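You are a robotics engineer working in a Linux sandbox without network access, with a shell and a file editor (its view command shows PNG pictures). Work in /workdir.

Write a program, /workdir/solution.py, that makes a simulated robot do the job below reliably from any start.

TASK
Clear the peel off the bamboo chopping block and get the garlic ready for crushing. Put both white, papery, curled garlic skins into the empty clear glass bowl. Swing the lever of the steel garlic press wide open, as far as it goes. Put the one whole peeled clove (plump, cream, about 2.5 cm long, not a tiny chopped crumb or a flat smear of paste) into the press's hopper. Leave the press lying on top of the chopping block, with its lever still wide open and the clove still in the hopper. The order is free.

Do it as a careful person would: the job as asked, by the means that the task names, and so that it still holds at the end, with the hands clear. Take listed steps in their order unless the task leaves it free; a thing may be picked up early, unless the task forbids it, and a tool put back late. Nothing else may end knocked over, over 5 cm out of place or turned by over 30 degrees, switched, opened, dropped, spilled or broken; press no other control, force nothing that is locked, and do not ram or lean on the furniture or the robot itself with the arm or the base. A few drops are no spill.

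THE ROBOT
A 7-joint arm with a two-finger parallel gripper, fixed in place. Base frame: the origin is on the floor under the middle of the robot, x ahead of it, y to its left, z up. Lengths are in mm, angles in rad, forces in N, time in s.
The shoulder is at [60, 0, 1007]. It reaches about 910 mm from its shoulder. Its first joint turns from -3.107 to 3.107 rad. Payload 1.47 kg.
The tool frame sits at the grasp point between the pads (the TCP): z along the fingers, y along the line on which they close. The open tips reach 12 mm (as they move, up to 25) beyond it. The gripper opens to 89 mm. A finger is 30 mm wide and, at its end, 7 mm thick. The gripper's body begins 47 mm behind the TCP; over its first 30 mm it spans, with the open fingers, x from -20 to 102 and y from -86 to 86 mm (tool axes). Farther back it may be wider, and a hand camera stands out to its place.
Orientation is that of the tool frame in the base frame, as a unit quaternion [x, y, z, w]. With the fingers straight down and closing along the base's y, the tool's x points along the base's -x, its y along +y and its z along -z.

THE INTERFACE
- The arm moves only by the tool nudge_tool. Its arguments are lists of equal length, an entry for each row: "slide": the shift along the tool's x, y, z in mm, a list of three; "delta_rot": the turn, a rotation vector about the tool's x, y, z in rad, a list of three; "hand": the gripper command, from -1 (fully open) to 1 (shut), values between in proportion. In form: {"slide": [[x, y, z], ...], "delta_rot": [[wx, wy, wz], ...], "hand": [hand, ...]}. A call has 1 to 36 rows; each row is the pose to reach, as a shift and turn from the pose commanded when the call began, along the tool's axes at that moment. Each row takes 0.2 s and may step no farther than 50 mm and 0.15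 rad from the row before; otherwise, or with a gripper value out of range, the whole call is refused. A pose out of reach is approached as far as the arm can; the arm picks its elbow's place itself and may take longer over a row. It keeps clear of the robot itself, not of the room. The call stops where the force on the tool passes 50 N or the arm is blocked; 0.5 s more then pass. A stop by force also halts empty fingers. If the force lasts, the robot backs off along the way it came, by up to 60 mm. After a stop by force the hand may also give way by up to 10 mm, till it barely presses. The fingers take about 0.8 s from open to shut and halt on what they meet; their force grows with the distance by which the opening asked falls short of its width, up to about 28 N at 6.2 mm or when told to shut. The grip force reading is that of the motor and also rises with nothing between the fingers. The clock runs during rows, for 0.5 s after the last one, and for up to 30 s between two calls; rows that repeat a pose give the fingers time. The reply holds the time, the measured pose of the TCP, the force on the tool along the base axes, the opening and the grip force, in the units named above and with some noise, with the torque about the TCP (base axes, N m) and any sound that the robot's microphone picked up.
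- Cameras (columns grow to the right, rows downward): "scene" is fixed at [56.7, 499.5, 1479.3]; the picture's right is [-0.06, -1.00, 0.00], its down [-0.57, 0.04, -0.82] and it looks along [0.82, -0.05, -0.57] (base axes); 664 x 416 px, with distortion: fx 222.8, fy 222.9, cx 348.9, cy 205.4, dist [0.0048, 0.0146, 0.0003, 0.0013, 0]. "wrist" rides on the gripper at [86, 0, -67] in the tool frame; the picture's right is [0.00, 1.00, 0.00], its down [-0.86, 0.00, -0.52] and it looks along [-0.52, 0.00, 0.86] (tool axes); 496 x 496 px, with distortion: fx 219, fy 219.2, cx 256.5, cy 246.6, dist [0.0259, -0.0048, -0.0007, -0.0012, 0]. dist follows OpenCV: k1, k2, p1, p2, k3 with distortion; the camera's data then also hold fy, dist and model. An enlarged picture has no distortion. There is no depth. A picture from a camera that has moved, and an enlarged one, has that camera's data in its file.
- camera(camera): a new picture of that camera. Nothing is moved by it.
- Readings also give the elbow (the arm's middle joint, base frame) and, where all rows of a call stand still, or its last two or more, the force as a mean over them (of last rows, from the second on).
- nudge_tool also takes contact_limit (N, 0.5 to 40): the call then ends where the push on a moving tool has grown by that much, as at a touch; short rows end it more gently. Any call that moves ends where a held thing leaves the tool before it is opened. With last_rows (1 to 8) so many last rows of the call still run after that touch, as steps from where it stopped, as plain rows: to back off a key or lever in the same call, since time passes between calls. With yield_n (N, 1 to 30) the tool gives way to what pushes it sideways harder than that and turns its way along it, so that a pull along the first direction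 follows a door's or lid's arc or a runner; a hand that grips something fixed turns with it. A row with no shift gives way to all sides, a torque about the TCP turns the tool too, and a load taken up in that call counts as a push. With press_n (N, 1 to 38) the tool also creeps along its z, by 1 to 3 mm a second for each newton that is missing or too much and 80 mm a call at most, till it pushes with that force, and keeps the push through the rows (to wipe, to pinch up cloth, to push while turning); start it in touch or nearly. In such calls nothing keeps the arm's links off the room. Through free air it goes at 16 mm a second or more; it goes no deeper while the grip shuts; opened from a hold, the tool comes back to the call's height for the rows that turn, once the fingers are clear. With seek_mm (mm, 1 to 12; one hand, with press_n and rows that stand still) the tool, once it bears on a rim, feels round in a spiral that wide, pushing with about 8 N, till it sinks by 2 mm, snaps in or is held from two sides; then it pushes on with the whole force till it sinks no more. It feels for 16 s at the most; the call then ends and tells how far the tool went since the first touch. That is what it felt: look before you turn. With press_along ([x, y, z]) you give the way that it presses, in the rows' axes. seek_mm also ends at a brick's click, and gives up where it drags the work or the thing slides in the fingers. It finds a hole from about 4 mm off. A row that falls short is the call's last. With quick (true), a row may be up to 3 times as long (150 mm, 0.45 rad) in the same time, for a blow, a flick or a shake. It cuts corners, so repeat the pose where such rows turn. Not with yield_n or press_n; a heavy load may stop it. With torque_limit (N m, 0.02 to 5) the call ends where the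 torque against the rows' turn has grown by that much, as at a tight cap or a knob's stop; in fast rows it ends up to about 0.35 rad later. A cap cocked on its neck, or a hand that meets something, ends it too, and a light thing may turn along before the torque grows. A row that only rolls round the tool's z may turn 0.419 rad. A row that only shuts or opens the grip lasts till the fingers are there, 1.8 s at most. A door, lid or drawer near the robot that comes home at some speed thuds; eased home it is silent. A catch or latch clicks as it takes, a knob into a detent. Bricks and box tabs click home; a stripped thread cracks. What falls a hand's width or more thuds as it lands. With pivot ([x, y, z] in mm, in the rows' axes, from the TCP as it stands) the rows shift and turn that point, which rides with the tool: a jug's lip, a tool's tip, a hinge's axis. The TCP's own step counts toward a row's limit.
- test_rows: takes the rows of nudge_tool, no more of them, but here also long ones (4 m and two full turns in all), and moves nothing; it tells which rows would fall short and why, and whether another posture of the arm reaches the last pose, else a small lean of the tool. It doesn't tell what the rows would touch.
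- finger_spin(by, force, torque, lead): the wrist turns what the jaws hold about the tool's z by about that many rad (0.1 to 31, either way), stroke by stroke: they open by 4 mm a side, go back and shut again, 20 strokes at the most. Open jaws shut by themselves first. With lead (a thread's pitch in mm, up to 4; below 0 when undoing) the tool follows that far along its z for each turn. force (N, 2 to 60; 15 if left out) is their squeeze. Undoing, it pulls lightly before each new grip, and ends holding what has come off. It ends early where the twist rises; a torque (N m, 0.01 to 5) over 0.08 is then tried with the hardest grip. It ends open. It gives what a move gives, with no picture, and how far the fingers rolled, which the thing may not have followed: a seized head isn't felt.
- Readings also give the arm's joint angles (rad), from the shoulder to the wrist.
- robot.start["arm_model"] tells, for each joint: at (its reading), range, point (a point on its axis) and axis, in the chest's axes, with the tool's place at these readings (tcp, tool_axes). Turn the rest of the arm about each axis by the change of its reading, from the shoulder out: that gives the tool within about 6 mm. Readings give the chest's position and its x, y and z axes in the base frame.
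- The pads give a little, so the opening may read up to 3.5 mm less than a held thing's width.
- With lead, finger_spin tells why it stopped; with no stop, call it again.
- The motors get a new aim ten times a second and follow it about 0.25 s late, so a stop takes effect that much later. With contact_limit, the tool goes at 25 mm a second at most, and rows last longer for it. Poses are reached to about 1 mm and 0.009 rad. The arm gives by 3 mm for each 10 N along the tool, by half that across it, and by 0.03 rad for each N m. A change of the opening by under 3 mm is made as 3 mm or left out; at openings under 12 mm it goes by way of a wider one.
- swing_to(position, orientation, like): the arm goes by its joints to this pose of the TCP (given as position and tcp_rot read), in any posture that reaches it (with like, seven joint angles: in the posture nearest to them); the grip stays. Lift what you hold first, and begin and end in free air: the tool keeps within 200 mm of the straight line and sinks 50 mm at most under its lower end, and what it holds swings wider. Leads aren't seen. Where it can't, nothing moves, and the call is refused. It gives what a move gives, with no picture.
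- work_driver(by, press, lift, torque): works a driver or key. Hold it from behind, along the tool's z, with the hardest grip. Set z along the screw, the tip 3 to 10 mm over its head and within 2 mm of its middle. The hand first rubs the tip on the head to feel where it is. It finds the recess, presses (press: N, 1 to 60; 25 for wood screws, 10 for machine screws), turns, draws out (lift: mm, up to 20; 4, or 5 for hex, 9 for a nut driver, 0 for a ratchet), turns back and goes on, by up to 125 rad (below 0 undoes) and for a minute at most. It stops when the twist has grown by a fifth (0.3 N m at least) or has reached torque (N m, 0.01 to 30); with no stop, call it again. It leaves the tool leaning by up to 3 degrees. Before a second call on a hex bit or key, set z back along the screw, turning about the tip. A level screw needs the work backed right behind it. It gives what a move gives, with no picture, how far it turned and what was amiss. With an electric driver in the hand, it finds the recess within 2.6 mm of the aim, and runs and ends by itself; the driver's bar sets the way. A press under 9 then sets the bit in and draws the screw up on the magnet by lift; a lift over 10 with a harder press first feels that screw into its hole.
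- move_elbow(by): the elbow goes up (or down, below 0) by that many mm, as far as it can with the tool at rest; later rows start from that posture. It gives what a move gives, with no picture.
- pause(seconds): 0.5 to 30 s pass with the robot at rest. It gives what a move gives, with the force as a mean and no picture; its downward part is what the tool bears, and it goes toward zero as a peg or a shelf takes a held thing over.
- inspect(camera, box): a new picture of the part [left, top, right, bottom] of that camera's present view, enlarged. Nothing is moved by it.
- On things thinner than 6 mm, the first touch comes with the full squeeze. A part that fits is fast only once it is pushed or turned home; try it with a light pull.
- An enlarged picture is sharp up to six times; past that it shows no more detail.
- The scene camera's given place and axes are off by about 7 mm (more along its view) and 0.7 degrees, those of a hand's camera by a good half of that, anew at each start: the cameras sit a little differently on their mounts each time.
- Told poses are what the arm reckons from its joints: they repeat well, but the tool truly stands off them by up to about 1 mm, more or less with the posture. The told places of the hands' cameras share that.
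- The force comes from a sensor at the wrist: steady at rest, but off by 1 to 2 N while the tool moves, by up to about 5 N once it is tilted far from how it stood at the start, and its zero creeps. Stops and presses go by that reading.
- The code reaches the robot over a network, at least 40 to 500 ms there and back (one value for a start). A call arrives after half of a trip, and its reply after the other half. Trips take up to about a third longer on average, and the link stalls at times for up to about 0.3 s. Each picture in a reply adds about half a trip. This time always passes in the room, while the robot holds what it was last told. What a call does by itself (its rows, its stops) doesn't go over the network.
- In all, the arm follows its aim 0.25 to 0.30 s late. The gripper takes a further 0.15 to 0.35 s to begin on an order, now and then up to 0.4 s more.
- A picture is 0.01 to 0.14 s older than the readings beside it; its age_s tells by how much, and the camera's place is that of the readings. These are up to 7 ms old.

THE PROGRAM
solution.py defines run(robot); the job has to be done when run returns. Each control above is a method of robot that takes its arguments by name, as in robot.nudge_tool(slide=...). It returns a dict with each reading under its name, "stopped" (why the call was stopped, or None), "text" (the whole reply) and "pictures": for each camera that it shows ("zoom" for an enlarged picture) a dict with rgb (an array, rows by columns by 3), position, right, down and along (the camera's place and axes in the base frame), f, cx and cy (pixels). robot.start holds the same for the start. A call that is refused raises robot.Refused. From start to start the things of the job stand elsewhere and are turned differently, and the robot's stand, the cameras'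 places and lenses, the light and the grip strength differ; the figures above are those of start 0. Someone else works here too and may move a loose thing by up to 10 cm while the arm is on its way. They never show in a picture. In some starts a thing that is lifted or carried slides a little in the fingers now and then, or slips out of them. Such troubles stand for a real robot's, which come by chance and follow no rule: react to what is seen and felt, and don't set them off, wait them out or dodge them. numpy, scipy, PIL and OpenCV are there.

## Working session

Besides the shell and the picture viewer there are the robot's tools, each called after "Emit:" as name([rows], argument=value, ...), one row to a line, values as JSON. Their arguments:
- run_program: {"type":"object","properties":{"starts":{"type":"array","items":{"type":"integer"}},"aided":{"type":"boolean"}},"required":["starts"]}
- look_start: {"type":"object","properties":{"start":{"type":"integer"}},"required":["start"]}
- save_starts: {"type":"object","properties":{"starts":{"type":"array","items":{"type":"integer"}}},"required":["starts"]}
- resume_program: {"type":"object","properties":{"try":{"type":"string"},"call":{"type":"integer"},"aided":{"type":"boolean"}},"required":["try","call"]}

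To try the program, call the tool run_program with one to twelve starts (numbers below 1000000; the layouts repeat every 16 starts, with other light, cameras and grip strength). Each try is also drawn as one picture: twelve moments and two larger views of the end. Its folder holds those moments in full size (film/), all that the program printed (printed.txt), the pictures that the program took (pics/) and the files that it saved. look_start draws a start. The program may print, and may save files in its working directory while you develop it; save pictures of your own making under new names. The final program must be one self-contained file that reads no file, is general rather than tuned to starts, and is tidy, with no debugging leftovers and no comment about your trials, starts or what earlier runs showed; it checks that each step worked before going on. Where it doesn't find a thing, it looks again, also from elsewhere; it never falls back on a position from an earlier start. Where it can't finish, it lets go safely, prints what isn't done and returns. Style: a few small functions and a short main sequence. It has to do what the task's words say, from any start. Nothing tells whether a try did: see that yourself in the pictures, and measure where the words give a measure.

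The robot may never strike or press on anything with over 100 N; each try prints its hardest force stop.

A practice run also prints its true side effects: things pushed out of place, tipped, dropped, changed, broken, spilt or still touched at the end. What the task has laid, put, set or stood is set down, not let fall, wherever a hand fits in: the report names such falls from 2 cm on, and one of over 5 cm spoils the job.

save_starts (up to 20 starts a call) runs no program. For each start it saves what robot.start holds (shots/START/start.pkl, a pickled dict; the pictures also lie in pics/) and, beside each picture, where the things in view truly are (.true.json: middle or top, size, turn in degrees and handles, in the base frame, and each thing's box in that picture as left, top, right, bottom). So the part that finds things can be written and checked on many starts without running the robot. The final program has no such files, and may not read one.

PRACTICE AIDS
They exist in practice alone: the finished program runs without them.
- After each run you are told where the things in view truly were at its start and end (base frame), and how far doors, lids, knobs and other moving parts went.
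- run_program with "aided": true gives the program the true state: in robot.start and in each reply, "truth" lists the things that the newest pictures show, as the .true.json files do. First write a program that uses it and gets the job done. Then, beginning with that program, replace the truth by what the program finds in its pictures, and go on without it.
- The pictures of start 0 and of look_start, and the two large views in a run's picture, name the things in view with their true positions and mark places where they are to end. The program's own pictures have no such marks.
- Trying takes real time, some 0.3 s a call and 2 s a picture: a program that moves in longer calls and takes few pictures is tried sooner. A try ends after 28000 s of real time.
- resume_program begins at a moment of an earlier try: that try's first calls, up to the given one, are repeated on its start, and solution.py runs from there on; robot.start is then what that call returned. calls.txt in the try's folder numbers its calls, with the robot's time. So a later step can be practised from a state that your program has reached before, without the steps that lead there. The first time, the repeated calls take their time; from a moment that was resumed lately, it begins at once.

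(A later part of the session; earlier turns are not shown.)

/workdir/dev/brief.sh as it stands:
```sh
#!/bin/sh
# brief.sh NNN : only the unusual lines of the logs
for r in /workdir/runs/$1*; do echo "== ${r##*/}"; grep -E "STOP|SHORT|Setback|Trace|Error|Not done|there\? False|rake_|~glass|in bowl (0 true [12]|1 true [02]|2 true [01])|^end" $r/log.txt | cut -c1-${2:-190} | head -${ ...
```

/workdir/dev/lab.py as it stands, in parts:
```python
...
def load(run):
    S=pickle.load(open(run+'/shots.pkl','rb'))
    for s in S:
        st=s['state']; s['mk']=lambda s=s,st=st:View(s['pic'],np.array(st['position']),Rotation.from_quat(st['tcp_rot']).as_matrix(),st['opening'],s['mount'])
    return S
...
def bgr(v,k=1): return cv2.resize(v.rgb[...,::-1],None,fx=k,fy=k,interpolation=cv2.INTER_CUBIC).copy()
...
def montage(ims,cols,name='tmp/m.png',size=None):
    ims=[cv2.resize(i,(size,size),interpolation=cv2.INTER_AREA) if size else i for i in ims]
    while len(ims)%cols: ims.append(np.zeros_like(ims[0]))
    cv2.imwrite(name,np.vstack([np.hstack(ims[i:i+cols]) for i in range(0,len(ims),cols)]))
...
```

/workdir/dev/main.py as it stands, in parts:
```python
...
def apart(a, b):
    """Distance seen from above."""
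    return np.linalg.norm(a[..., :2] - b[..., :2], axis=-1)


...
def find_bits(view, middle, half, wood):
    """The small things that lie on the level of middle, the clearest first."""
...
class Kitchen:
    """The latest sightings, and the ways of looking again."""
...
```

Emit:
run_program(starts=[2012,2013,2014,2015,2016,2017,2018,2019,2020,2021,2022,2023], aided=true)

```text
start 2012: the program ran to its end; ended at 305 s after 173 calls; force stops 0; side effects: none; picture: runs/035_start2012/film.png
truly, at the start (base frame, mm): garlic skin middle [628.0, -33.0, 929.0], turned 144.0 degrees; glass scraps bowl middle [709.0, -230.0, 913.0], turned -114.0 degrees; garlic skin middle [578.0, -1.0, 931.0], turned -89.0 degrees; garlic press lever middle [497.0, -294.0, 916.0], turned to -0.0 degrees (shut 0.0, open 140.0); peeled garlic clove middle [617.0, 174.0, 930.0], turned -90.0 degrees; garlic press hopper top [474.0, -347.0, 885.0], turned 67.0 degrees; garlic press middle [499.0, -289.0, 901.0], turned 67.0 degrees; chopping block top top [618.0, 174.0, 923.0], turned -90.0 degrees; garlic paste middle [472.0, 113.0, 925.0]; garlic paste middle [489.0, 151.0, 925.0]; garlic paste middle [460.0, 181.0, 924.0]
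truly, at the end (base frame, mm): garlic skin middle [722.0, -233.0, 891.0], turned 175.0 degrees; glass scraps bowl middle [709.0, -230.0, 913.0], turned -114.0 degrees; garlic skin middle [697.0, -227.0, 894.0], turned 167.0 degrees; garlic press lever middle [590.0, -9.0, 1012.0], turned to 140.0 degrees (shut 0.0, open 140.0); peeled garlic clove middle [576.0, 78.0, 933.0], turned 36.0 degrees; garlic press hopper top [575.0, 78.0, 927.0], turned 99.0 degrees; garlic press middle [565.0, 141.0, 944.0], turned 99.0 degrees; chopping block top top [618.0, 174.0, 923.0], turned -90.0 degrees; crumb of garlic middle [478.0, 93.0, 925.0], turned -90.0 degrees; garlic paste middle [472.0, 113.0, 925.0]; crumb of garlic middle [502.0, 68.0, 925.0], turned -90.0 degrees; garlic paste middle [489.0, 151.0, 925.0]; garlic paste middle [460.0, 181.0, 924.0]; crumb of garlic middle [516.0, 198.0, 926.0], turned -90.0 degrees; crumb of garlic middle [504.0, 214.0, 925.0], turned -90.0 degrees; crumb of garlic middle [516.0, 233.0, 927.0], turned -90.0 degrees
truly, parts that move: garlic press lever turns from 0 (shut) to 140 (open) degrees: -0 at the start, -0 to 140 on the way, 140 at the end; top utensil unit drawer slides from 0 (shut) to 475 (open) mm: 0 at the start, 0 to 0 on the way, 0 at the end; second utensil unit drawer slides from 0 (shut) to 475 (open) mm: 0 at the start, 0 to 0 on the way, 0 at the end
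Setback: the press is no longer where it was.
Done: both skins in the bowl, the press on the block, the lever wide open, the clove in the hopper.
end 301s, 36 pictures, elbow (1105.0, 293.0) q [1.2 1.1 0.7 2.3 1.5 2.3 2.1] swings 28 110s

start 2013: the program ran to its end; ended at 269 s after 148 calls; force stops 0; side effects: none; picture: runs/035_start2013/film.png
truly, at the start (base frame, mm): garlic skin middle [579.0, 380.0, 929.0], turned 29.0 degrees; glass scraps bowl middle [557.0, -56.0, 913.0], turned 93.0 degrees; garlic skin middle [518.0, 100.0, 931.0], turned -33.0 degrees; garlic press lever middle [560.0, -265.0, 917.0], turned to -0.0 degrees (shut 0.0, open 140.0); peeled garlic clove middle [517.0, 274.0, 930.0], turned -90.0 degrees; garlic press hopper top [513.0, -297.0, 885.0], turned 34.0 degrees; garlic press middle [565.0, -262.0, 901.0], turned 34.0 degrees; chopping block top top [517.0, 274.0, 923.0], turned -90.0 degrees; crumb of garlic middle [378.0, 193.0, 925.0], turned -90.0 degrees; garlic paste middle [372.0, 213.0, 925.0]; garlic paste middle [389.0, 252.0, 925.0]; garlic paste middle [360.0, 281.0, 924.0]; crumb of garlic middle [416.0, 298.0, 926.0], turned -90.0 degrees; crumb of garlic middle [404.0, 314.0, 925.0], turned -90.0 degrees; crumb of garlic middle [415.0, 333.0, 927.0], turned -90.0 degrees; bamboo chopping block middle [517.0, 274.0, 901.0], turned -90.0 degrees
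truly, at the end (base frame, mm): garlic skin middle [578.0, -56.0, 892.0], turned 15.0 degrees; glass scraps bowl middle [557.0, -56.0, 913.0], turned 93.0 degrees; garlic skin middle [541.0, -55.0, 893.0], turned 3.0 degrees; garlic press lever middle [345.0, 479.0, 1012.0], turned to 140.0 degrees (shut 0.0, open 140.0); peeled garlic clove middle [423.0, 431.0, 933.0], turned 21.0 degrees; garlic press hopper top [418.0, 428.0, 927.0], turned -35.0 degrees; garlic press middle [470.0, 392.0, 944.0], turned -35.0 degrees; chopping block top top [518.0, 274.0, 923.0], turned -90.0 degrees; garlic paste middle [360.0, 281.0, 924.0]; crumb of garlic middle [404.0, 314.0, 925.0], turned -90.0 degrees; crumb of garlic middle [416.0, 333.0, 927.0], turned -90.0 degrees; crumb of garlic middle [416.0, 298.0, 926.0], turned -90.0 degrees; garlic paste middle [389.0, 252.0, 925.0]; garlic paste middle [372.0, 213.0, 925.0]; crumb of garlic middle [378.0, 193.0, 925.0], turned -90.0 degrees; crumb of garlic middle [401.0, 168.0, 925.0], turned -90.0 degrees
truly, parts that move: garlic press lever turns from 0 (shut) to 140 (open) degrees: -0 at the start, -0 to 140 on the way, 140 at the end; dial turns from 0 (shut) to 355 (open) degrees: 0 at the start, 0 to 0 on the way, 0 at the end; second utensil unit drawer slides from 0 (shut) to 475 (open) mm: 0 at the start, 0 to 0 on the way, 0 at the end; hob power key slides from 0 (shut) to 2 (open) mm: -0 at the start, -0 to -0 on the way, -0 at the end; minus key slides from 0 (shut) to 2 (open) mm: -0 at the start, -0 to -0 on the way, -0 at the end
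Done: both skins in the bowl, the press on the block, the lever wide open, the clove in the hopper.
end 265s, 31 pictures, elbow (1099.9, 341.1) q [1.6 1.1 0.8 2.3 1.4 2.3 2.1] swings 23 89s

start 2014: the program ran to its end; ended at 298 s after 159 calls; force stops 0; side effects: none; picture: runs/035_start2014/film.png
truly, at the start (base frame, mm): garlic skin middle [474.0, -37.0, 929.0], turned -147.0 degrees; glass scraps bowl middle [577.0, -188.0, 913.0], turned -88.0 degrees; garlic skin middle [623.0, 151.0, 931.0], turned 0.0 degrees; garlic press lever middle [496.0, -374.0, 917.0], turned to -0.0 degrees (shut 0.0, open 140.0); peeled garlic clove middle [517.0, 124.0, 930.0], turned -90.0 degrees; garlic press hopper top [457.0, -417.0, 885.0], turned 48.0 degrees; garlic press middle [499.0, -370.0, 901.0], turned 48.0 degrees; chopping block top top [518.0, 124.0, 923.0], turned -90.0 degrees; crumb of garlic middle [401.0, 18.0, 925.0], turned -90.0 degrees; crumb of garlic middle [378.0, 43.0, 925.0], turned -90.0 degrees; garlic paste middle [372.0, 63.0, 925.0]; garlic paste middle [389.0, 102.0, 925.0]; garlic paste middle [360.0, 131.0, 924.0]; crumb of garlic middle [416.0, 148.0, 926.0], turned -90.0 degrees; crumb of garlic middle [404.0, 164.0, 925.0], turned -90.0 degrees; crumb of garlic middle [415.0, 183.0, 927.0], turned -90.0 degrees
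truly, at the end (base frame, mm): garlic skin middle [561.0, -181.0, 891.0], turned 170.0 degrees; glass scraps bowl middle [577.0, -188.0, 913.0], turned -88.0 degrees; garlic skin middle [591.0, -193.0, 893.0], turned -19.0 degrees; garlic press lever middle [470.0, 339.0, 1012.0], turned to 140.0 degrees (shut 0.0, open 140.0); peeled garlic clove middle [524.0, 271.0, 933.0], turned -67.0 degrees; garlic press hopper top [520.0, 266.0, 927.0], turned -56.0 degrees; garlic press middle [555.0, 214.0, 944.0], turned -56.0 degrees; chopping block top top [518.0, 124.0, 923.0], turned -90.0 degrees; crumb of garlic middle [416.0, 183.0, 927.0], turned -90.0 degrees; crumb of garlic middle [404.0, 164.0, 925.0], turned -90.0 degrees; crumb of garlic middle [416.0, 148.0, 926.0], turned -90.0 degrees; garlic paste middle [360.0, 131.0, 924.0]; garlic paste middle [389.0, 102.0, 925.0]; garlic paste middle [372.0, 63.0, 925.0]; bamboo chopping block middle [518.0, 124.0, 901.0], turned -90.0 degrees; crumb of garlic middle [401.0, 18.0, 925.0], turned -90.0 degrees
truly, parts that move: garlic press lever turns from 0 (shut) to 140 (open) degrees: -0 at the start, -0 to 140 on the way, 140 at the end; top utensil unit drawer slides from 0 (shut) to 475 (open) mm: 0 at the start, 0 to 0 on the way, 0 at the end; second utensil unit drawer slides from 0 (shut) to 475 (open) mm: 0 at the start, 0 to 0 on the way, 0 at the end; hob power key slides from 0 (shut) to 2 (open) mm: -0 at the start, -0 to -0 on the way, -0 at the end; minus key slides from 0 (shut) to 2 (open) mm: -0 at the start, -0 to -0 on the way, -0 at the end; plus key slides from 0 (shut) to 2 (open) mm: -0 at the start, -0 to -0 on the way, -0 at the end; front right zone key slides from 0 (shut) to 2 (open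) mm: -0 at the start, -0 to -0 on the way, -0 at the end; back right zone key slides from 0 (shut) to 2 (open) mm: -0 at the start, -0 to -0 on the way, -0 at the end
Setback: what was carried slipped out.
Done: both skins in the bowl, the press on the block, the lever wide open, the clove in the hopper.
end 293s, 33 pictures, elbow (1100.0, 336.1) q [1.3 1.1 0.7 2.4 1.3 2.3 2.2] swings 25 107s

start 2015: the program ran to its end; ended at 241 s after 146 calls; force stops 0; side effects: none; picture: runs/035_start2015/film.png
truly, at the start (base frame, mm): garlic skin middle [524.0, 351.0, 929.0], turned 130.0 degrees; glass scraps bowl middle [584.0, -68.0, 913.0], turned 94.0 degrees; garlic skin middle [603.0, 240.0, 931.0], turned -80.0 degrees; garlic press lever middle [463.0, -58.0, 916.0], turned to -0.0 degrees (shut 0.0, open 140.0); peeled garlic clove middle [518.0, 274.0, 930.0], turned -90.0 degrees; garlic press hopper top [459.0, -1.0, 885.0], turned -86.0 degrees; garlic press middle [463.0, -64.0, 901.0], turned -86.0 degrees; chopping block top top [518.0, 274.0, 923.0], turned -90.0 degrees; crumb of garlic middle [378.0, 193.0, 925.0], turned -90.0 degrees; garlic paste middle [372.0, 213.0, 925.0]; garlic paste middle [389.0, 252.0, 925.0]; garlic paste middle [360.0, 281.0, 924.0]; crumb of garlic middle [416.0, 298.0, 926.0], turned -90.0 degrees
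truly, at the end (base frame, mm): garlic skin middle [568.0, -71.0, 892.0], turned 5.0 degrees; glass scraps bowl middle [584.0, -68.0, 913.0], turned 94.0 degrees; garlic skin middle [601.0, -69.0, 893.0], turned -177.0 degrees; garlic press lever middle [352.0, 481.0, 1012.0], turned to 140.0 degrees (shut 0.0, open 140.0); peeled garlic clove middle [422.0, 427.0, 935.0], turned -36.0 degrees; garlic press hopper top [423.0, 428.0, 927.0], turned -37.0 degrees; garlic press middle [473.0, 390.0, 944.0], turned -37.0 degrees; chopping block top top [518.0, 274.0, 923.0], turned -90.0 degrees; garlic paste middle [360.0, 281.0, 924.0]; crumb of garlic middle [404.0, 314.0, 925.0], turned -90.0 degrees; crumb of garlic middle [416.0, 333.0, 927.0], turned -90.0 degrees; crumb of garlic middle [416.0, 298.0, 926.0], turned -90.0 degrees; garlic paste middle [389.0, 252.0, 925.0]; garlic paste middle [372.0, 213.0, 925.0]; crumb of garlic middle [402.0, 168.0, 925.0], turned -90.0 degrees; bamboo chopping block middle [518.0, 274.0, 901.0], turned -90.0 degrees
truly, parts that move: garlic press lever turns from 0 (shut) to 140 (open) degrees: -0 at the start, -0 to 140 on the way, 140 at the end; hob power key slides from 0 (shut) to 2 (open) mm: -0 at the start, -0 to -0 on the way, -0 at the end; minus key slides from 0 (shut) to 2 (open) mm: -0 at the start, -0 to -0 on the way, -0 at the end
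Done: both skins in the bowl, the press on the block, the lever wide open, the clove in the hopper.
end 237s, 31 pictures, elbow (1098.2, 341.0) q [1.6 1.1 0.6 2.4 1.3 2.2 2.1] swings 23 84s

start 2016: the program ran to its end; ended at 343 s after 166 calls; force stops 0; side effects: none; picture: runs/035_start2016/film.png
truly, at the start (base frame, mm): garlic skin middle [738.0, 218.0, 929.0], turned 116.0 degrees; glass scraps bowl middle [709.0, -84.0, 913.0], turned -90.0 degrees; garlic skin middle [574.0, 294.0, 931.0], turned 179.0 degrees; garlic press lever middle [563.0, -265.0, 916.0], turned to -0.0 degrees (shut 0.0, open 140.0); peeled garlic clove middle [617.0, 274.0, 930.0], turned -90.0 degrees; garlic press hopper top [613.0, -237.0, 884.0], turned -151.0 degrees; garlic press middle [558.0, -268.0, 901.0], turned -151.0 degrees; chopping block top top [617.0, 274.0, 923.0], turned -90.0 degrees; crumb of garlic middle [501.0, 168.0, 925.0], turned -90.0 degrees; crumb of garlic middle [478.0, 193.0, 925.0], turned -90.0 degrees; garlic paste middle [472.0, 213.0, 925.0]; garlic paste middle [489.0, 252.0, 925.0]; garlic paste middle [460.0, 281.0, 924.0]
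truly, at the end (base frame, mm): garlic skin middle [695.0, -82.0, 891.0], turned 11.0 degrees; glass scraps bowl middle [709.0, -84.0, 913.0], turned -90.0 degrees; garlic skin middle [729.0, -88.0, 893.0], turned -172.0 degrees; garlic press lever middle [571.0, 40.0, 1012.0], turned to 140.0 degrees (shut 0.0, open 140.0); peeled garlic clove middle [566.0, 130.0, 935.0], turned -129.0 degrees; garlic press hopper top [565.0, 129.0, 927.0], turned 94.0 degrees; garlic press middle [561.0, 192.0, 944.0], turned 94.0 degrees; chopping block top top [618.0, 274.0, 923.0], turned -90.0 degrees; crumb of garlic middle [501.0, 168.0, 925.0], turned -90.0 degrees; crumb of garlic middle [478.0, 193.0, 925.0], turned -90.0 degrees; garlic paste middle [472.0, 213.0, 925.0]; garlic paste middle [489.0, 252.0, 925.0]; garlic paste middle [460.0, 281.0, 924.0]; crumb of garlic middle [516.0, 298.0, 926.0], turned -90.0 degrees; crumb of garlic middle [504.0, 314.0, 925.0], turned -90.0 degrees; crumb of garlic middle [515.0, 333.0, 927.0], turned -90.0 degrees
truly, parts that move: garlic press lever turns from 0 (shut) to 140 (open) degrees: -0 at the start, -0 to 140 on the way, 140 at the end; dial turns from 0 (shut) to 355 (open) degrees: 0 at the start, 0 to 0 on the way, 0 at the end
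Done: both skins in the bowl, the press on the block, the lever wide open, the clove in the hopper.
end 329s, 36 pictures, elbow (1101.2, 218.1) q [1.1 1.1 0.5 2.3 1.4 2.3 2.1] swings 27 122s

start 2017: the program ran to its end; ended at 262 s after 146 calls; force stops 0; side effects: none; picture: runs/035_start2017/film.png
truly, at the start (base frame, mm): garlic skin middle [523.0, 136.0, 929.0], turned 40.0 degrees; glass scraps bowl middle [603.0, -27.0, 913.0], turned 114.0 degrees; garlic skin middle [583.0, 365.0, 931.0], turned 172.0 degrees; garlic press lever middle [518.0, -187.0, 916.0], turned to -0.0 degrees (shut 0.0, open 140.0); peeled garlic clove middle [518.0, 324.0, 930.0], turned -90.0 degrees; garlic press hopper top [461.0, -195.0, 885.0], turned 8.0 degrees; garlic press middle [523.0, -187.0, 901.0], turned 8.0 degrees; chopping block top top [518.0, 324.0, 923.0], turned -90.0 degrees; kitchen paper sheet middle [490.0, -330.0, 880.0], its own corners [[379.0, -226.0, 880.0], [391.0, -445.0, 880.0], [601.0, -434.0, 880.0], [589.0, -215.0, 880.0]], 100% lying open
truly, at the end (base frame, mm): garlic skin middle [625.0, -27.0, 891.0], turned 16.0 degrees; glass scraps bowl middle [603.0, -27.0, 913.0], turned 114.0 degrees; garlic skin middle [592.0, -26.0, 893.0], turned -177.0 degrees; garlic press lever middle [450.0, 88.0, 1012.0], turned to 140.0 degrees (shut 0.0, open 140.0); peeled garlic clove middle [453.0, 171.0, 936.0], turned -16.0 degrees; garlic press hopper top [452.0, 176.0, 927.0], turned 89.0 degrees; garlic press middle [453.0, 239.0, 944.0], turned 89.0 degrees; chopping block top top [518.0, 324.0, 923.0], turned -90.0 degrees; crumb of garlic middle [402.0, 218.0, 925.0], turned -90.0 degrees; crumb of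 garlic middle [378.0, 243.0, 925.0], turned -90.0 degrees; garlic paste middle [372.0, 263.0, 925.0]; garlic paste middle [389.0, 302.0, 925.0]; garlic paste middle [360.0, 331.0, 924.0]; crumb of garlic middle [416.0, 348.0, 926.0], turned -90.0 degrees; crumb of garlic middle [404.0, 364.0, 925.0], turned -90.0 degrees; crumb of garlic middle [416.0, 383.0, 927.0], turned -90.0 degrees
truly, parts that move: garlic press lever turns from 0 (shut) to 140 (open) degrees: -0 at the start, -0 to 140 on the way, 140 at the end; dial turns from 0 (shut) to 355 (open) degrees: 0 at the start, 0 to 0 on the way, 0 at the end
Done: both skins in the bowl, the press on the block, the lever wide open, the clove in the hopper.
end 248s, 31 pictures, elbow (1124.0, 174.1) q [1.3 1.  1.6 2.4 0.6 2.2 2.3] swings 22 85s

start 2018: the program ran to its end; ended at 274 s after 147 calls; force stops 0; side effects: none; picture: runs/035_start2018/film.png
truly, at the start (base frame, mm): garlic skin middle [627.0, 50.0, 929.0], turned -98.0 degrees; glass scraps bowl middle [532.0, -163.0, 913.0], turned 114.0 degrees; garlic skin middle [613.0, 132.0, 931.0], turned -180.0 degrees; garlic press lever middle [351.0, -219.0, 916.0], turned to -0.0 degrees (shut 0.0, open 140.0); peeled garlic clove middle [467.0, 224.0, 930.0], turned -90.0 degrees; garlic press hopper top [325.0, -270.0, 885.0], turned 63.0 degrees; garlic press middle [354.0, -214.0, 901.0], turned 63.0 degrees; chopping block top top [467.0, 224.0, 923.0], turned -90.0 degrees; crumb of garlic middle [351.0, 118.0, 925.0], turned -90.0 degrees; crumb of garlic middle [328.0, 143.0, 925.0], turned -90.0 degrees; garlic paste middle [322.0, 163.0, 925.0]; garlic paste middle [339.0, 202.0, 925.0]; garlic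 paste middle [310.0, 231.0, 924.0]; crumb of garlic middle [366.0, 248.0, 926.0], turned -90.0 degrees; crumb of garlic middle [354.0, 264.0, 925.0], turned -90.0 degrees; crumb of garlic middle [365.0, 283.0, 927.0], turned -90.0 degrees
truly, at the end (base frame, mm): garlic skin middle [515.0, -156.0, 891.0], turned -179.0 degrees; glass scraps bowl middle [532.0, -163.0, 913.0], turned 115.0 degrees; garlic skin middle [546.0, -169.0, 893.0], turned 170.0 degrees; garlic press lever middle [365.0, 428.0, 1012.0], turned to 140.0 degrees (shut 0.0, open 140.0); peeled garlic clove middle [425.0, 366.0, 933.0], turned 146.0 degrees; garlic press hopper top [432.0, 370.0, 927.0], turned -41.0 degrees; garlic press middle [480.0, 329.0, 944.0], turned -41.0 degrees; chopping block top top [468.0, 224.0, 923.0], turned -90.0 degrees; crumb of garlic middle [366.0, 283.0, 927.0], turned -90.0 degrees; crumb of garlic middle [354.0, 264.0, 925.0], turned -90.0 degrees; crumb of garlic middle [366.0, 248.0, 926.0], turned -90.0 degrees; garlic paste middle [310.0, 231.0, 924.0]; garlic paste middle [339.0, 202.0, 925.0]; garlic paste middle [322.0, 163.0, 925.0]; bamboo chopping block middle [468.0, 224.0, 901.0], turned -90.0 degrees; hob power key middle [395.0, 595.0, 885.0], slid to -0.0 (shut 0.0, open 2.0)
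truly, parts that move: garlic press lever turns from 0 (shut) to 140 (open) degrees: -0 at the start, -0 to 140 on the way, 140 at the end; front left zone key slides from 0 (shut) to 2 (open) mm: -0 at the start, -0 to -0 on the way, -0 at the end; back left zone key slides from 0 (shut) to 2 (open) mm: -0 at the start, -0 to -0 on the way, -0 at the end; top utensil unit drawer slides from 0 (shut) to 475 (open) mm: 0 at the start, 0 to 0 on the way, 0 at the end; hob power key slides from 0 (shut) to 2 (open) mm: -0 at the start, -0 to -0 on the way, -0 at the end; minus key slides from 0 (shut) to 2 (open) mm: -0 at the start, -0 to -0 on the way, -0 at the end; plus key slides from 0 (shut) to 2 (open) mm: -0 at the start, -0 to -0 on the way, -0 at the end
Done: both skins in the bowl, the press on the block, the lever wide open, the clove in the hopper.
end 269s, 31 pictures, elbow (1096.0, 343.9) q [1.6 1.2 1.8 2.5 1.5 2.4 2.1] swings 22 85s

start 2019: the program ran to its end; ended at 348 s after 186 calls; force stops 0; side effects: none; picture: runs/035_start2019/film.png
truly, at the start (base frame, mm): garlic skin middle [674.0, 280.0, 929.0], turned 65.0 degrees; glass scraps bowl middle [627.0, -132.0, 913.0], turned 85.0 degrees; garlic skin middle [560.0, 233.0, 931.0], turned -16.0 degrees; garlic press lever middle [441.0, -182.0, 916.0], turned to -0.0 degrees (shut 0.0, open 140.0); peeled garlic clove middle [517.0, 224.0, 930.0], turned -90.0 degrees; garlic press hopper top [498.0, -186.0, 885.0], turned 176.0 degrees; garlic press middle [435.0, -182.0, 901.0], turned 176.0 degrees; chopping block top top [518.0, 224.0, 923.0], turned -90.0 degrees; crumb of garlic middle [402.0, 118.0, 925.0], turned -90.0 degrees; crumb of garlic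 middle [378.0, 143.0, 925.0], turned -90.0 degrees; garlic paste middle [372.0, 163.0, 925.0]; garlic paste middle [389.0, 202.0, 925.0]
truly, at the end (base frame, mm): glass scraps bowl middle [627.0, -132.0, 913.0], turned 85.0 degrees; garlic press lever middle [421.0, 427.0, 1012.0], turned to 140.0 degrees (shut 0.0, open 140.0); peeled garlic clove middle [487.0, 361.0, 933.0], turned 31.0 degrees; garlic press hopper top [483.0, 365.0, 927.0], turned -45.0 degrees; garlic press middle [528.0, 320.0, 944.0], turned -45.0 degrees; chopping block top top [518.0, 224.0, 923.0], turned -90.0 degrees; crumb of garlic middle [416.0, 283.0, 927.0], turned -90.0 degrees; crumb of garlic middle [404.0, 264.0, 925.0], turned -90.0 degrees; crumb of garlic middle [416.0, 248.0, 926.0], turned -90.0 degrees; garlic paste middle [360.0, 231.0, 924.0]; garlic paste middle [389.0, 202.0, 925.0]; garlic paste middle [372.0, 163.0, 925.0]; crumb of garlic middle [402.0, 118.0, 925.0], turned -90.0 degrees; bamboo chopping block middle [518.0, 224.0, 901.0], turned -90.0 degrees; hob power key middle [445.0, 595.0, 885.0], slid to -0.0 (shut 0.0, open 2.0); minus key middle [485.0, 595.0, 885.0], slid to -0.0 (shut 0.0, open 2.0)
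truly, parts that move: garlic press lever turns from 0 (shut) to 140 (open) degrees: -0 at the start, -0 to 140 on the way, 140 at the end; plus key slides from 0 (shut) to 2 (open) mm: -0 at the start, -0 to -0 on the way, -0 at the end; minus key slides from 0 (shut) to 2 (open) mm: -0 at the start, -0 to -0 on the way, -0 at the end; front right zone key slides from 0 (shut) to 2 (open) mm: -0 at the start, -0 to -0 on the way, -0 at the end; hob power key slides from 0 (shut) to 2 (open) mm: -0 at the start, -0 to -0 on the way, -0 at the end; salt mill top turns from 0 (shut) to 360 (open) degrees: 0 at the start, 0 to 0 on the way, 0 at the end; top utensil unit drawer slides from 0 (shut) to 475 (open) mm: 0 at the start, 0 to 0 on the way, 0 at the end; back right zone key slides from 0 (shut) to 2 (open) mm: -0 at the start, -0 to -0 on the way, -0 at the end
Setback: what was carried slipped out.
Done: both skins in the bowl, the press on the block, the lever wide open, the clove in the hopper.
end 343s, 39 pictures, elbow (1096.0, 343.8) q [1.5 1.1 0.7 2.4 1.3 2.2 2.1] swings 29 117s

start 2020: the program ran to its end; ended at 267 s after 148 calls; force stops 0; side effects: none; picture: runs/035_start2020/film.png
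truly, at the start (base frame, mm): garlic skin middle [576.0, 123.0, 929.0], turned -41.0 degrees; glass scraps bowl middle [536.0, -205.0, 913.0], turned 70.0 degrees; garlic skin middle [426.0, 36.0, 931.0], turned 40.0 degrees; garlic press lever middle [366.0, -301.0, 916.0], turned to -0.0 degrees (shut 0.0, open 140.0); peeled garlic clove middle [467.0, 124.0, 930.0], turned -90.0 degrees; garlic press hopper top [364.0, -243.0, 885.0], turned -89.0 degrees; garlic press middle [366.0, -306.0, 901.0], turned -89.0 degrees; chopping block top top [468.0, 124.0, 923.0], turned -90.0 degrees
truly, at the end (base frame, mm): garlic skin middle [522.0, -198.0, 891.0], turned -7.0 degrees; glass scraps bowl middle [536.0, -205.0, 913.0], turned 70.0 degrees; garlic skin middle [555.0, -212.0, 893.0], turned -36.0 degrees; garlic press lever middle [302.0, 311.0, 1012.0], turned to 140.0 degrees (shut 0.0, open 140.0); peeled garlic clove middle [381.0, 270.0, 935.0], turned 65.0 degrees; garlic press hopper top [381.0, 272.0, 927.0], turned -27.0 degrees; garlic press middle [438.0, 243.0, 944.0], turned -27.0 degrees; chopping block top top [468.0, 124.0, 923.0], turned -90.0 degrees; garlic paste middle [310.0, 131.0, 924.0]; crumb of garlic middle [354.0, 164.0, 925.0], turned -90.0 degrees; crumb of garlic middle [366.0, 183.0, 927.0], turned -90.0 degrees; crumb of garlic middle [366.0, 148.0, 926.0], turned -90.0 degrees; garlic paste middle [339.0, 102.0, 925.0]; garlic paste middle [322.0, 63.0, 925.0]; crumb of garlic middle [328.0, 43.0, 925.0], turned -90.0 degrees; crumb of garlic middle [352.0, 18.0, 925.0], turned -90.0 degrees
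truly, parts that move: garlic press lever turns from 0 (shut) to 140 (open) degrees: -0 at the start, -0 to 140 on the way, 140 at the end; hob power key slides from 0 (shut) to 2 (open) mm: -0 at the start, -0 to -0 on the way, -0 at the end
Done: both skins in the bowl, the press on the block, the lever wide open, the clove in the hopper.
end 252s, 31 pictures, elbow (1109.0, 340.1) q [1.  1.3 2.3 2.5 1.  2.3 2.3] swings 22 85s

start 2021: the program ran to its end; ended at 296 s after 168 calls; force stops 0; side effects: none; picture: runs/035_start2021/film.png
truly, at the start (base frame, mm): garlic skin middle [645.0, 269.0, 929.0], turned -99.0 degrees; glass scraps bowl middle [631.0, -16.0, 913.0], turned 39.0 degrees; garlic skin middle [446.0, 177.0, 931.0], turned 130.0 degrees; garlic press lever middle [422.0, -163.0, 916.0], turned to -0.0 degrees (shut 0.0, open 140.0); peeled garlic clove middle [568.0, 324.0, 930.0], turned -90.0 degrees; garlic press hopper top [429.0, -106.0, 885.0], turned -98.0 degrees; garlic press middle [421.0, -168.0, 901.0], turned -98.0 degrees; chopping block top top [568.0, 324.0, 923.0], turned -90.0 degrees; garlic paste middle [422.0, 263.0, 925.0]; garlic paste middle [439.0, 301.0, 925.0]; garlic paste middle [410.0, 331.0, 924.0]
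truly, at the end (base frame, mm): garlic skin middle [644.0, -17.0, 891.0], turned -163.0 degrees; glass scraps bowl middle [631.0, -16.0, 913.0], turned 39.0 degrees; garlic skin middle [446.0, 177.0, 931.0], turned 131.0 degrees; garlic press lever middle [403.0, 391.0, 1013.0], turned to 140.0 degrees (shut 0.0, open 140.0); peeled garlic clove middle [463.0, 315.0, 936.0], turned -5.0 degrees; garlic press hopper top [464.0, 326.0, 930.0], turned -54.0 degrees; garlic press middle [498.0, 273.0, 946.0], turned -54.0 degrees; chopping block top top [568.0, 324.0, 923.0], turned -90.0 degrees; crumb of garlic middle [428.0, 243.0, 925.0], turned -90.0 degrees; garlic paste middle [422.0, 263.0, 925.0]; crumb of garlic middle [452.0, 218.0, 925.0], turned -90.0 degrees; garlic paste middle [439.0, 301.0, 925.0]; garlic paste middle [410.0, 331.0, 924.0]; crumb of garlic middle [469.0, 340.0, 925.0], turned -94.0 degrees; crumb of garlic middle [464.0, 357.0, 925.0], turned -89.0 degrees; crumb of garlic middle [466.0, 383.0, 927.0], turned -90.0 degrees
truly, parts that move: garlic press lever turns from 0 (shut) to 140 (open) degrees: -0 at the start, -0 to 140 on the way, 140 at the end
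Setback: no skin was found.
Not done: both skins in the bowl.
end 292s, 42 pictures, elbow (1091.0, 345.1) q [1.4 1.1 0.6 2.5 1.5 2.4 2.2] swings 36 129s

start 2022: the program ran to its end; ended at 369 s after 197 calls; force stops 0; side effects: none; picture: runs/035_start2022/film.png
truly, at the start (base frame, mm): garlic skin middle [535.0, 63.0, 929.0], turned -13.0 degrees; glass scraps bowl middle [566.0, -281.0, 913.0], turned -179.0 degrees; garlic skin middle [664.0, -18.0, 931.0], turned 52.0 degrees; garlic press lever middle [407.0, -327.0, 916.0], turned to -0.0 degrees (shut 0.0, open 140.0); peeled garlic clove middle [517.0, 174.0, 930.0], turned -90.0 degrees; garlic press hopper top [423.0, -272.0, 885.0], turned -107.0 degrees; garlic press middle [405.0, -333.0, 901.0], turned -107.0 degrees; chopping block top top [518.0, 174.0, 923.0], turned -90.0 degrees; crumb of garlic middle [402.0, 68.0, 925.0], turned -90.0 degrees; kitchen paper sheet middle [490.0, -480.0, 880.0], its own corners [[379.0, -376.0, 880.0], [391.0, -595.0, 880.0], [600.0, -584.0, 880.0], [589.0, -365.0, 880.0]], 100% lying open; crumb of garlic middle [378.0, 93.0, 925.0], turned -90.0 degrees
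truly, at the end (base frame, mm): garlic skin middle [550.0, -272.0, 891.0], turned -12.0 degrees; glass scraps bowl middle [566.0, -281.0, 913.0], turned -179.0 degrees; garlic skin middle [585.0, -287.0, 893.0], turned -17.0 degrees; garlic press lever middle [614.0, -20.0, 1012.0], turned to 140.0 degrees (shut 0.0, open 140.0); peeled garlic clove middle [604.0, 72.0, 933.0], turned 28.0 degrees; garlic press hopper top [607.0, 68.0, 927.0], turned 94.0 degrees; garlic press middle [602.0, 131.0, 944.0], turned 94.0 degrees; chopping block top top [518.0, 174.0, 923.0], turned -90.0 degrees; crumb of garlic middle [402.0, 68.0, 925.0], turned -90.0 degrees; crumb of garlic middle [378.0, 93.0, 925.0], turned -90.0 degrees; garlic paste middle [372.0, 113.0, 925.0]; garlic paste middle [389.0, 152.0, 925.0]; crumb of garlic middle [416.0, 198.0, 926.0], turned -90.0 degrees; bamboo chopping block middle [518.0, 174.0, 901.0], turned -90.0 degrees; garlic paste middle [360.0, 181.0, 924.0]; crumb of garlic middle [404.0, 214.0, 925.0], turned -90.0 degrees
truly, parts that move: garlic press lever turns from 0 (shut) to 140 (open) degrees: -0 at the start, -0 to 140 on the way, 140 at the end; plus key slides from 0 (shut) to 2 (open) mm: -0 at the start, -0 to -0 on the way, -0 at the end; minus key slides from 0 (shut) to 2 (open) mm: -0 at the start, -0 to -0 on the way, -0 at the end; hob power key slides from 0 (shut) to 2 (open) mm: -0 at the start, -0 to -0 on the way, -0 at the end; top utensil unit drawer slides from 0 (shut) to 475 (open) mm: 0 at the start, 0 to 0 on the way, 0 at the end; dial turns from 0 (shut) to 355 (open) degrees: 0 at the start, 0 to 0 on the way, 0 at the end; second utensil unit drawer slides from 0 (shut) to 475 (open) mm: 0 at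 the start, 0 to 0 on the way, 0 at the end
Setback: the thing slid away between the fingers.
Setback: the press is no longer where it was.
Done: both skins in the bowl, the press on the block, the lever wide open, the clove in the hopper.
end 365s, 41 pictures, elbow (1103.9, 284.8) q [1.2 1.1 0.5 2.4 1.3 2.2 2.1] swings 31 123s

start 2023: the program ran to its end; ended at 270 s after 160 calls; force stops 0; side effects: none; picture: runs/035_start2023/film.png
truly, at the start (base frame, mm): garlic skin middle [637.0, 218.0, 929.0], turned 59.0 degrees; glass scraps bowl middle [597.0, -72.0, 913.0], turned -62.0 degrees; garlic skin middle [559.0, 306.0, 931.0], turned -125.0 degrees; garlic press lever middle [445.0, -243.0, 916.0], turned to -0.0 degrees (shut 0.0, open 140.0); peeled garlic clove middle [518.0, 274.0, 930.0], turned -90.0 degrees; garlic press hopper top [390.0, -261.0, 885.0], turned 18.0 degrees; garlic press middle [450.0, -242.0, 901.0], turned 18.0 degrees; chopping block top top [518.0, 274.0, 923.0], turned -90.0 degrees; kitchen paper sheet middle [490.0, -380.0, 880.0], its own corners [[379.0, -276.0, 880.0], [391.0, -495.0, 880.0], [601.0, -484.0, 880.0], [589.0, -265.0, 880.0]], 100% lying open
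truly, at the end (base frame, mm): garlic skin middle [612.0, -75.0, 891.0], turned 25.0 degrees; glass scraps bowl middle [597.0, -72.0, 913.0], turned -62.0 degrees; garlic skin middle [583.0, -70.0, 893.0], turned -179.0 degrees; garlic press lever middle [345.0, 479.0, 1012.0], turned to 140.0 degrees (shut 0.0, open 140.0); peeled garlic clove middle [414.0, 422.0, 937.0], turned -70.0 degrees; garlic press hopper top [418.0, 428.0, 927.0], turned -35.0 degrees; garlic press middle [470.0, 392.0, 944.0], turned -35.0 degrees; chopping block top top [518.0, 274.0, 923.0], turned -90.0 degrees; garlic paste middle [360.0, 281.0, 924.0]; crumb of garlic middle [404.0, 314.0, 925.0], turned -90.0 degrees; crumb of garlic middle [416.0, 333.0, 927.0], turned -90.0 degrees; crumb of garlic middle [416.0, 298.0, 926.0], turned -90.0 degrees; garlic paste middle [389.0, 252.0, 925.0]; garlic paste middle [372.0, 213.0, 925.0]; crumb of garlic middle [402.0, 168.0, 925.0], turned -90.0 degrees; bamboo chopping block middle [518.0, 274.0, 901.0], turned -90.0 degrees
truly, parts that move: garlic press lever turns from 0 (shut) to 140 (open) degrees: -0 at the start, -0 to 140 on the way, 140 at the end; top utensil unit drawer slides from 0 (shut) to 475 (open) mm: 0 at the start, 0 to 0 on the way, 0 at the end; hob power key slides from 0 (shut) to 2 (open) mm: -0 at the start, -0 to -0 on the way, -0 at the end; minus key slides from 0 (shut) to 2 (open) mm: -0 at the start, -0 to -0 on the way, -0 at the end
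Done: both skins in the bowl, the press on the block, the lever wide open, the clove in the hopper.
end 266s, 33 pictures, elbow (1104.1, 339.0) q [1.6 1.1 1.  2.4 1.3 2.2 2.1] swings 24 87s
```

```bash
cd /workdir && sed -i 's/STOP|SHORT|REFUSED|/STOP|SHORT|/' dev/brief.sh && dev/brief.sh 035
```

```text
== 035_start2012
      STOP row 15: the held thing left the tool; the command [ 723. -235.  915.] 15.6 0.3
   there? False 0.11 [-2.25 -9.25  0.   -0.02] err [38.8 22.3] -0.9deg true lever -0.0 tilt 0
Setback: the press is no longer where it was.
end 301s, 36 pictures, elbow (1105.0, 293.0) q [1.2 1.1 0.7 2.3 1.5 2.3 2.1] swings 28 110s
== 035_start2013
end 265s, 31 pictures, elbow (1099.9, 341.1) q [1.6 1.1 0.8 2.3 1.4 2.3 2.1] swings 23 89s
== 035_start2014
      STOP row 6: the held thing left the tool; the commande [ 459. -410.  990.] 0.0 19.2
Setback: what was carried slipped out.
end 293s, 33 pictures, elbow (1100.0, 336.1) q [1.3 1.1 0.7 2.4 1.3 2.3 2.2] swings 25 107s
== 035_start2015
end 237s, 31 pictures, elbow (1098.2, 341.0) q [1.6 1.1 0.6 2.4 1.3 2.2 2.1] swings 23 84s
== 035_start2016
[121s #66] rake_closer
end 329s, 36 pictures, elbow (1101.2, 218.1) q [1.1 1.1 0.5 2.3 1.4 2.3 2.1] swings 27 122s
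== 035_start2017
end 248s, 31 pictures, elbow (1124.0, 174.1) q [1.3 1.  1.6 2.4 0.6 2.2 2.3] swings 22 85s
== 035_start2018
end 269s, 31 pictures, elbow (1096.0, 343.9) q [1.6 1.2 1.8 2.5 1.5 2.4 2.1] swings 22 85s
== 035_start2019
      STOP row 12: the held thing left the tool; the command [650.  -0. 981.] 14.5 0.0
Setback: what was carried slipped out.
      STOP row 4: the held thing left the tool; the commande [ 640. -134.  952.] 8.8 0.0
Setback: what was carried slipped out.
      STOP row 17: the held thing left the tool; the command [ 465.  383. 1110.] 0.0 16.3
end 343s, 39 pictures, elbow (1096.0, 343.8) q [1.5 1.1 0.7 2.4 1.3 2.2 2.1] swings 29 117s
== 035_start2020
end 252s, 31 pictures, elbow (1109.0, 340.1) q [1.  1.3 2.3 2.5 1.  2.3 2.3] swings 22 85s
== 035_start2021
Setback: no skin was found.
Not done: both skins in the bowl.
end 292s, 42 pictures, elbow (1091.0, 345.1) q [1.4 1.1 0.6 2.5 1.5 2.4 2.2] swings 36 129s
== 035_start2022
      STOP row 3: the held thing left the tool; the commande [538.  62. 948.] 22.4 0.1
Setback: the thing slid away between the fingers.
   there? False 0.05 [ 6.25 -0.25  0.   -0.1 ] err [-80.4  15.2] -10.0deg true lever -0.0 tilt 0
Setback: the press is no longer where it was.
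end 365s, 41 pictures, elbow (1103.9, 284.8) q [1.2 1.1 0.5 2.4 1.3 2.2 2.1] swings 31 123s
== 035_start2023
   in bowl 2 true 1
      STOP row 15: the held thing left the tool; the command [ 426.  422. 1103.] 0.0 20.9
end 266s, 33 pictures, elbow (1104.1, 339.0) q [1.6 1.1 1.  2.4 1.3 2.2 2.1] swings 24 87s
```

```bash
cd /workdir && cut -c1-170 runs/035_start2021/log.txt; cat dev/lab.py; cat > tmp/b.py <<'E'
exec(open('dev/lab.py').read())
S=load('runs/035_start2021')
ims=[]
for s in S:
    if s['half'] in (140,) and len(ims)<9:
        v=s['mk'](); K=Kitchen.__new__(Kitchen); K.__dict__.update(s['kitchen'])
        bits=find_bits(v,s['point'],140,K.wood)
        near=[b for b in bits if apart(b.place,np.array([446,177.]))<25]
        print(round(s['t']),s['point'].round(),K.wood.round(2),[(b.kind,b.looks.round(2),round(b.score,1),round(b.misfit,1)) for b in near], len(bits))
        ims.append(bgr(v))
montage(ims,3,size=450)
E
python3 tmp/b.py
```

```text
block [567.25 320.75 923.64  -0.  ] score 0.5 mount [ 1.749 -0.833 -0.562 -0.005 -0.004 -0.   ] [[568.0, 324.0, 923.0]]
   bit clove [567. 323. 924.] [26.39 19.48  0.15 -0.05  0.03] sc 8.3 mf 0.3 clove [-0.8 -0.8] -3
   bit clove [568. 323. 924.] [27.24 18.99  0.17 -0.05  0.03] sc 12.0 mf 0.4 clove [-0.  -0.9] 2
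   bit skin [644. 267. 924.] [31.39 19.67  0.31 -0.24 -0.14] sc 11.9 mf 2.3  skin [-1.2 -2.2] -14
   bit clove [569. 325. 924.] [25.87 18.57  0.04 -0.05  0.03] sc 8.9 mf 0.5 clove [0.7 0.8] -2
   bit clove [567. 325. 924.] [25.85 19.61  0.14 -0.05  0.03] sc 9.0 mf 0.3 clove [-0.9  0.7] 0
   bowl [631. -17. 881.] 0.87 [-0.2 -0.8]
   in bowl 0 true 0
[48s #28] straddle
   bit skin [644. 268. 924.] [30.76 19.52  0.15 -0.24 -0.14] sc 13.3 mf 1.6  skin [-1.1 -1.3] -16
   bit skin [647. 270. 924.] [29.55 18.78  0.13 -0.23 -0.14] sc 16.7 mf 1.0  skin [1.7 0.8] -10
   lower -1.3 [646.5 269.5 922.3] lean 0.2 q7 -0.792 open 33.3 0.0
   pinch 13.6 19.8 13.8 z 922.8
[77s #44] lay_in_bowl
      ~garlic skin now (643.0, -16.0, 963.0) [(-163.0, 1)]
   there? True 0.76 [ 1.25  0.    0.   -0.1 ] [ 1.  -0.8]
   lower -0.7 [643.7 -17.  884.9] lean 0.3 q7 -0.07 open 19.8 13.6
      ~garlic skin now (644.0, -17.0, 891.0) [(-163.0, 0)]
   bowl [631. -16. 881.] 0.86 [-0.2 -0.5]
   in bowl 1 true 1
   bit clove [567. 323. 924.] [26.57 19.52  0.14 -0.05  0.03] sc 8.7 mf 0.4 clove [-1.2 -1.1] -3
   bit clove [568. 323. 924.] [26.79 18.92  0.09 -0.05  0.03] sc 11.9 mf 0.4 clove [ 0.3 -0.6] 0
   bit clove [569. 325. 924.] [25.81 18.83  0.13 -0.05  0.03] sc 9.4 mf 0.1 clove [0.5 0.8] -2
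   bit clove [567. 325. 924.] [26.22 19.52  0.12 -0.05  0.03] sc 8.9 mf 0.4 clove [-1.1  0.9] 3
   bit clove [567. 323. 924.] [25.88 19.59 -0.01 -0.03  0.04] sc 8.3 mf 1.9 clove [-0.9 -0.5] -1
   bit clove [568. 323. 924.] [26.44 18.83  0.04 -0.05  0.03] sc 10.8 mf 0.5 clove [ 0.4 -0.6] -1
   bit clove [569. 325. 924.] [26.18 18.93  0.15 -0.05  0.03] sc 8.9 mf 0.2 clove [0.8 1.2] -1
   bit clove [567. 325. 924.] [26.59 19.61  0.15 -0.05  0.02] sc 9.0 mf 0.5 clove [-0.9  1.4] 3
   bit clove [567. 322. 924.] [26.87 19.32  0.2  -0.05  0.03] sc 9.0 mf 0.4 clove [-0.7 -1.5] -6
   bit clove [568. 323. 924.] [27.89 18.19  0.28 -0.06  0.02] sc 10.8 mf 1.0 clove [ 0.1 -1.3] 1
   bit clove [569. 324. 924.] [26.76 18.92  0.24 -0.06  0.03] sc 9.9 mf 0.4 clove [0.6 0.1] 0
   bit clove [567. 324. 924.] [25.89 19.58  0.14 -0.05  0.03] sc 9.1 mf 0.3 clove [-1.1  0.1] 0
   bit clove [568. 323. 924.] [25.78 19.21  0.16 -0.05  0.03] sc 9.6 mf 0.2 clove [-0.3 -0.7] -2
   bit clove [568. 325. 924.] [25.91 18.75  0.07 -0.05  0.03] sc 8.5 mf 0.3 clove [0.2 0.7] 2
Setback: no skin was found.
   press [432.38 -81.59 880.64   4.58] 0.61 0.45 lie 0 0 lever 0 loaded False err [ 0.7 -0.4] 0.4deg true lever -0.0 tilt 0
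[176s #108] move_press [447.27 350.85 923.64   5.48]
   there? True 0.45 [-1.   -1.5   0.    0.01] err [ 2.3 -0.9] 1.0deg true lever -0.0 tilt 0
   lower 3.7 [468.6 329.  933.3] lean 0.6 q7 -1.588 open 33.9 25.0
      ~garlic press now (506.0, 287.0, 946.0) [(-46.0, 8)]
   press [443.53 347.65 923.64   5.48] 0.67 0.49 lie 0 0 lever 0 loaded False err [ 0.6 -1.3] 0.0deg true lever -0.0 tilt 8
[210s #123] swing_lever
   there? True 0.46 [-1.    1.75  0.    0.  ] err [-1.3 -0.8] 0.0deg true lever -0.0 tilt 8
      ~garlic press now (499.0, 272.0, 946.0) [(-54.0, 8)]
   press [445.54 342.96 923.64   5.36] 0.7 0.46 lie 0 0 lever 150 loaded False err [-0.5  1.5] 1.2deg true lever 140.0 tilt 8
[241s #136] load_clove
[241s #136] straddle
   bit clove [568. 324. 924.] [25.45 18.8   0.13 -0.05  0.03] sc 10.6 mf 0.1 clove [-0.2 -0.2] -1
   bit clove [567. 323. 924.] [27.65 18.23  0.03 -0.04  0.04] sc 13.5 mf 2.0 clove [-0.5 -0.9] 1
   lower -1.2 [567.1 322.9 922.4] lean 0.1 q7 2.105 open 33.6 0.0
   pinch 13.6 17.3 8.1 z 924.4
      ~peeled garlic clove now (513.0, 337.0, 969.0) [(-54.0, 0)]
   there? True 0.66 [ 2.25  1.5   0.   -0.04] err [-0.2  2.3] -0.0deg true lever 140.0 tilt 8
   lower 3.7 [461.2 323.4 956.3] lean 0.4 q7 1.614 open 17.3 8.8
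      ~peeled garlic clove now (463.0, 315.0, 936.0) [(-5.0, 90)]
   press [446.05 343.41 923.64   5.35] 0.72 0.47 lie 0 0 lever 150 loaded True err [0.5 0. ] 0.8deg true lever 140.0 tilt 8
Not done: both skins in the bowl.
end 292s, 42 pictures, elbow (1091.0, 345.1) q [1.4 1.1 0.6 2.5 1.5 2.4 2.2] swings 36 129s
import sys,glob,pickle
exec(open('/workdir/dev/main.py').read())
np.set_printoptions(precision=2,suppress=True,linewidth=190)
def load(run):
    S=pickle.load(open(run+'/shots.pkl','rb'))
    for s in S:
        st=s['state']; s['mk']=lambda s=s,st=st:View(s['pic'],np.array(st['position']),Rotation.from_quat(st['tcp_rot']).as_matrix(),st['opening'],s['mount'])
    return S
def T(s,n): return [t for t in s['truth'] if t['name']==n]
def true_press(s):
    l,t=T(s,'garlic press lever'),T(s,'garlic press')
    if l and t: return np.r_[l[0]['pivot'][:2],l[0]['pivot'][2]-36,np.radians(t[0]['yaw'])],l[0]['now']
    return None,None
def bgr(v,k=1): return cv2.resize(v.rgb[...,::-1],None,fx=k,fy=k,interpolation=cv2.INTER_CUBIC).copy()
def draw(im,v,strokes,place,col=(0,0,255),k=1):
    for a,b in ((v.project(placed(strokes,place))+0.5)*k-0.5)[strokes[:,0,3]>0]: cv2.line(im,tuple((a*16).astype(int)),tuple((b*16).astype(int)),col,1,cv2.LINE_AA,4)
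def montage(ims,cols,name='tmp/m.png',size=None):
    ims=[cv2.resize(i,(size,size),interpolation=cv2.INTER_AREA) if size else i for i in ims]
    while len(ims)%cols: ims.append(np.zeros_like(ims[0]))
    cv2.imwrite(name,np.vstack([np.hstack(ims[i:i+cols]) for i in range(0,len(ims),cols)]))
def heat(x,top): return cv2.applyColorMap(np.clip(x/top*255,0,255).astype(np.uint8),cv2.COLORMAP_TURBO)
def true_lie(s):
    t,l=T(s,'garlic press')[0],T(s,'garlic press lever')[0]; h=np.radians(t['yaw']); piv=np.array(l['pivot'])
    side=0 if t['tilt']<45 else int(-np.sign(l['axis'][2]))
    pitch=0.042 if side else np.radians(t['tilt'])*np.sign(piv[2]-l['handles'][0][2]+0.1)
    turn=Rotation.from_euler("xy", [side * np.pi / 2, pitch]).as_matrix()
    place=np.r_[piv-placed(turn@HINGE,[0,0,0,h]),h]; place[2]=s['kitchen']['counter'] if t['foot_top_z'][0]<905 else s['kitchen']['block'][2]
    return side,pitch,place
27 [480. 208. 924.] [4.92 0.31 0.15] [('scrap', array([32.35, 14.53,  0.22, -0.22, -0.1 ]), np.float64(3.5), np.float64(1.9))] 8
32 [655. 208. 924.] [4.92 0.31 0.15] [] 3
36 [655. 433. 924.] [4.92 0.31 0.15] [] 6
39 [480. 433. 924.] [4.92 0.31 0.15] [] 9
102 [480. 208. 924.] [4.92 0.31 0.15] [('scrap', array([32.39, 14.4 ,  0.2 , -0.22, -0.1 ]), np.float64(3.5), np.float64(1.9))] 9
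106 [655. 208. 924.] [4.92 0.31 0.15] [] 2
110 [655. 433. 924.] [4.92 0.31 0.15] [] 8
113 [480. 433. 924.] [4.92 0.31 0.15] [] 10
117 [480. 208. 924.] [4.92 0.31 0.15] [('scrap', array([32.6 , 14.63,  0.11, -0.22, -0.1 ]), np.float64(3.7), np.float64(1.6))] 7
```

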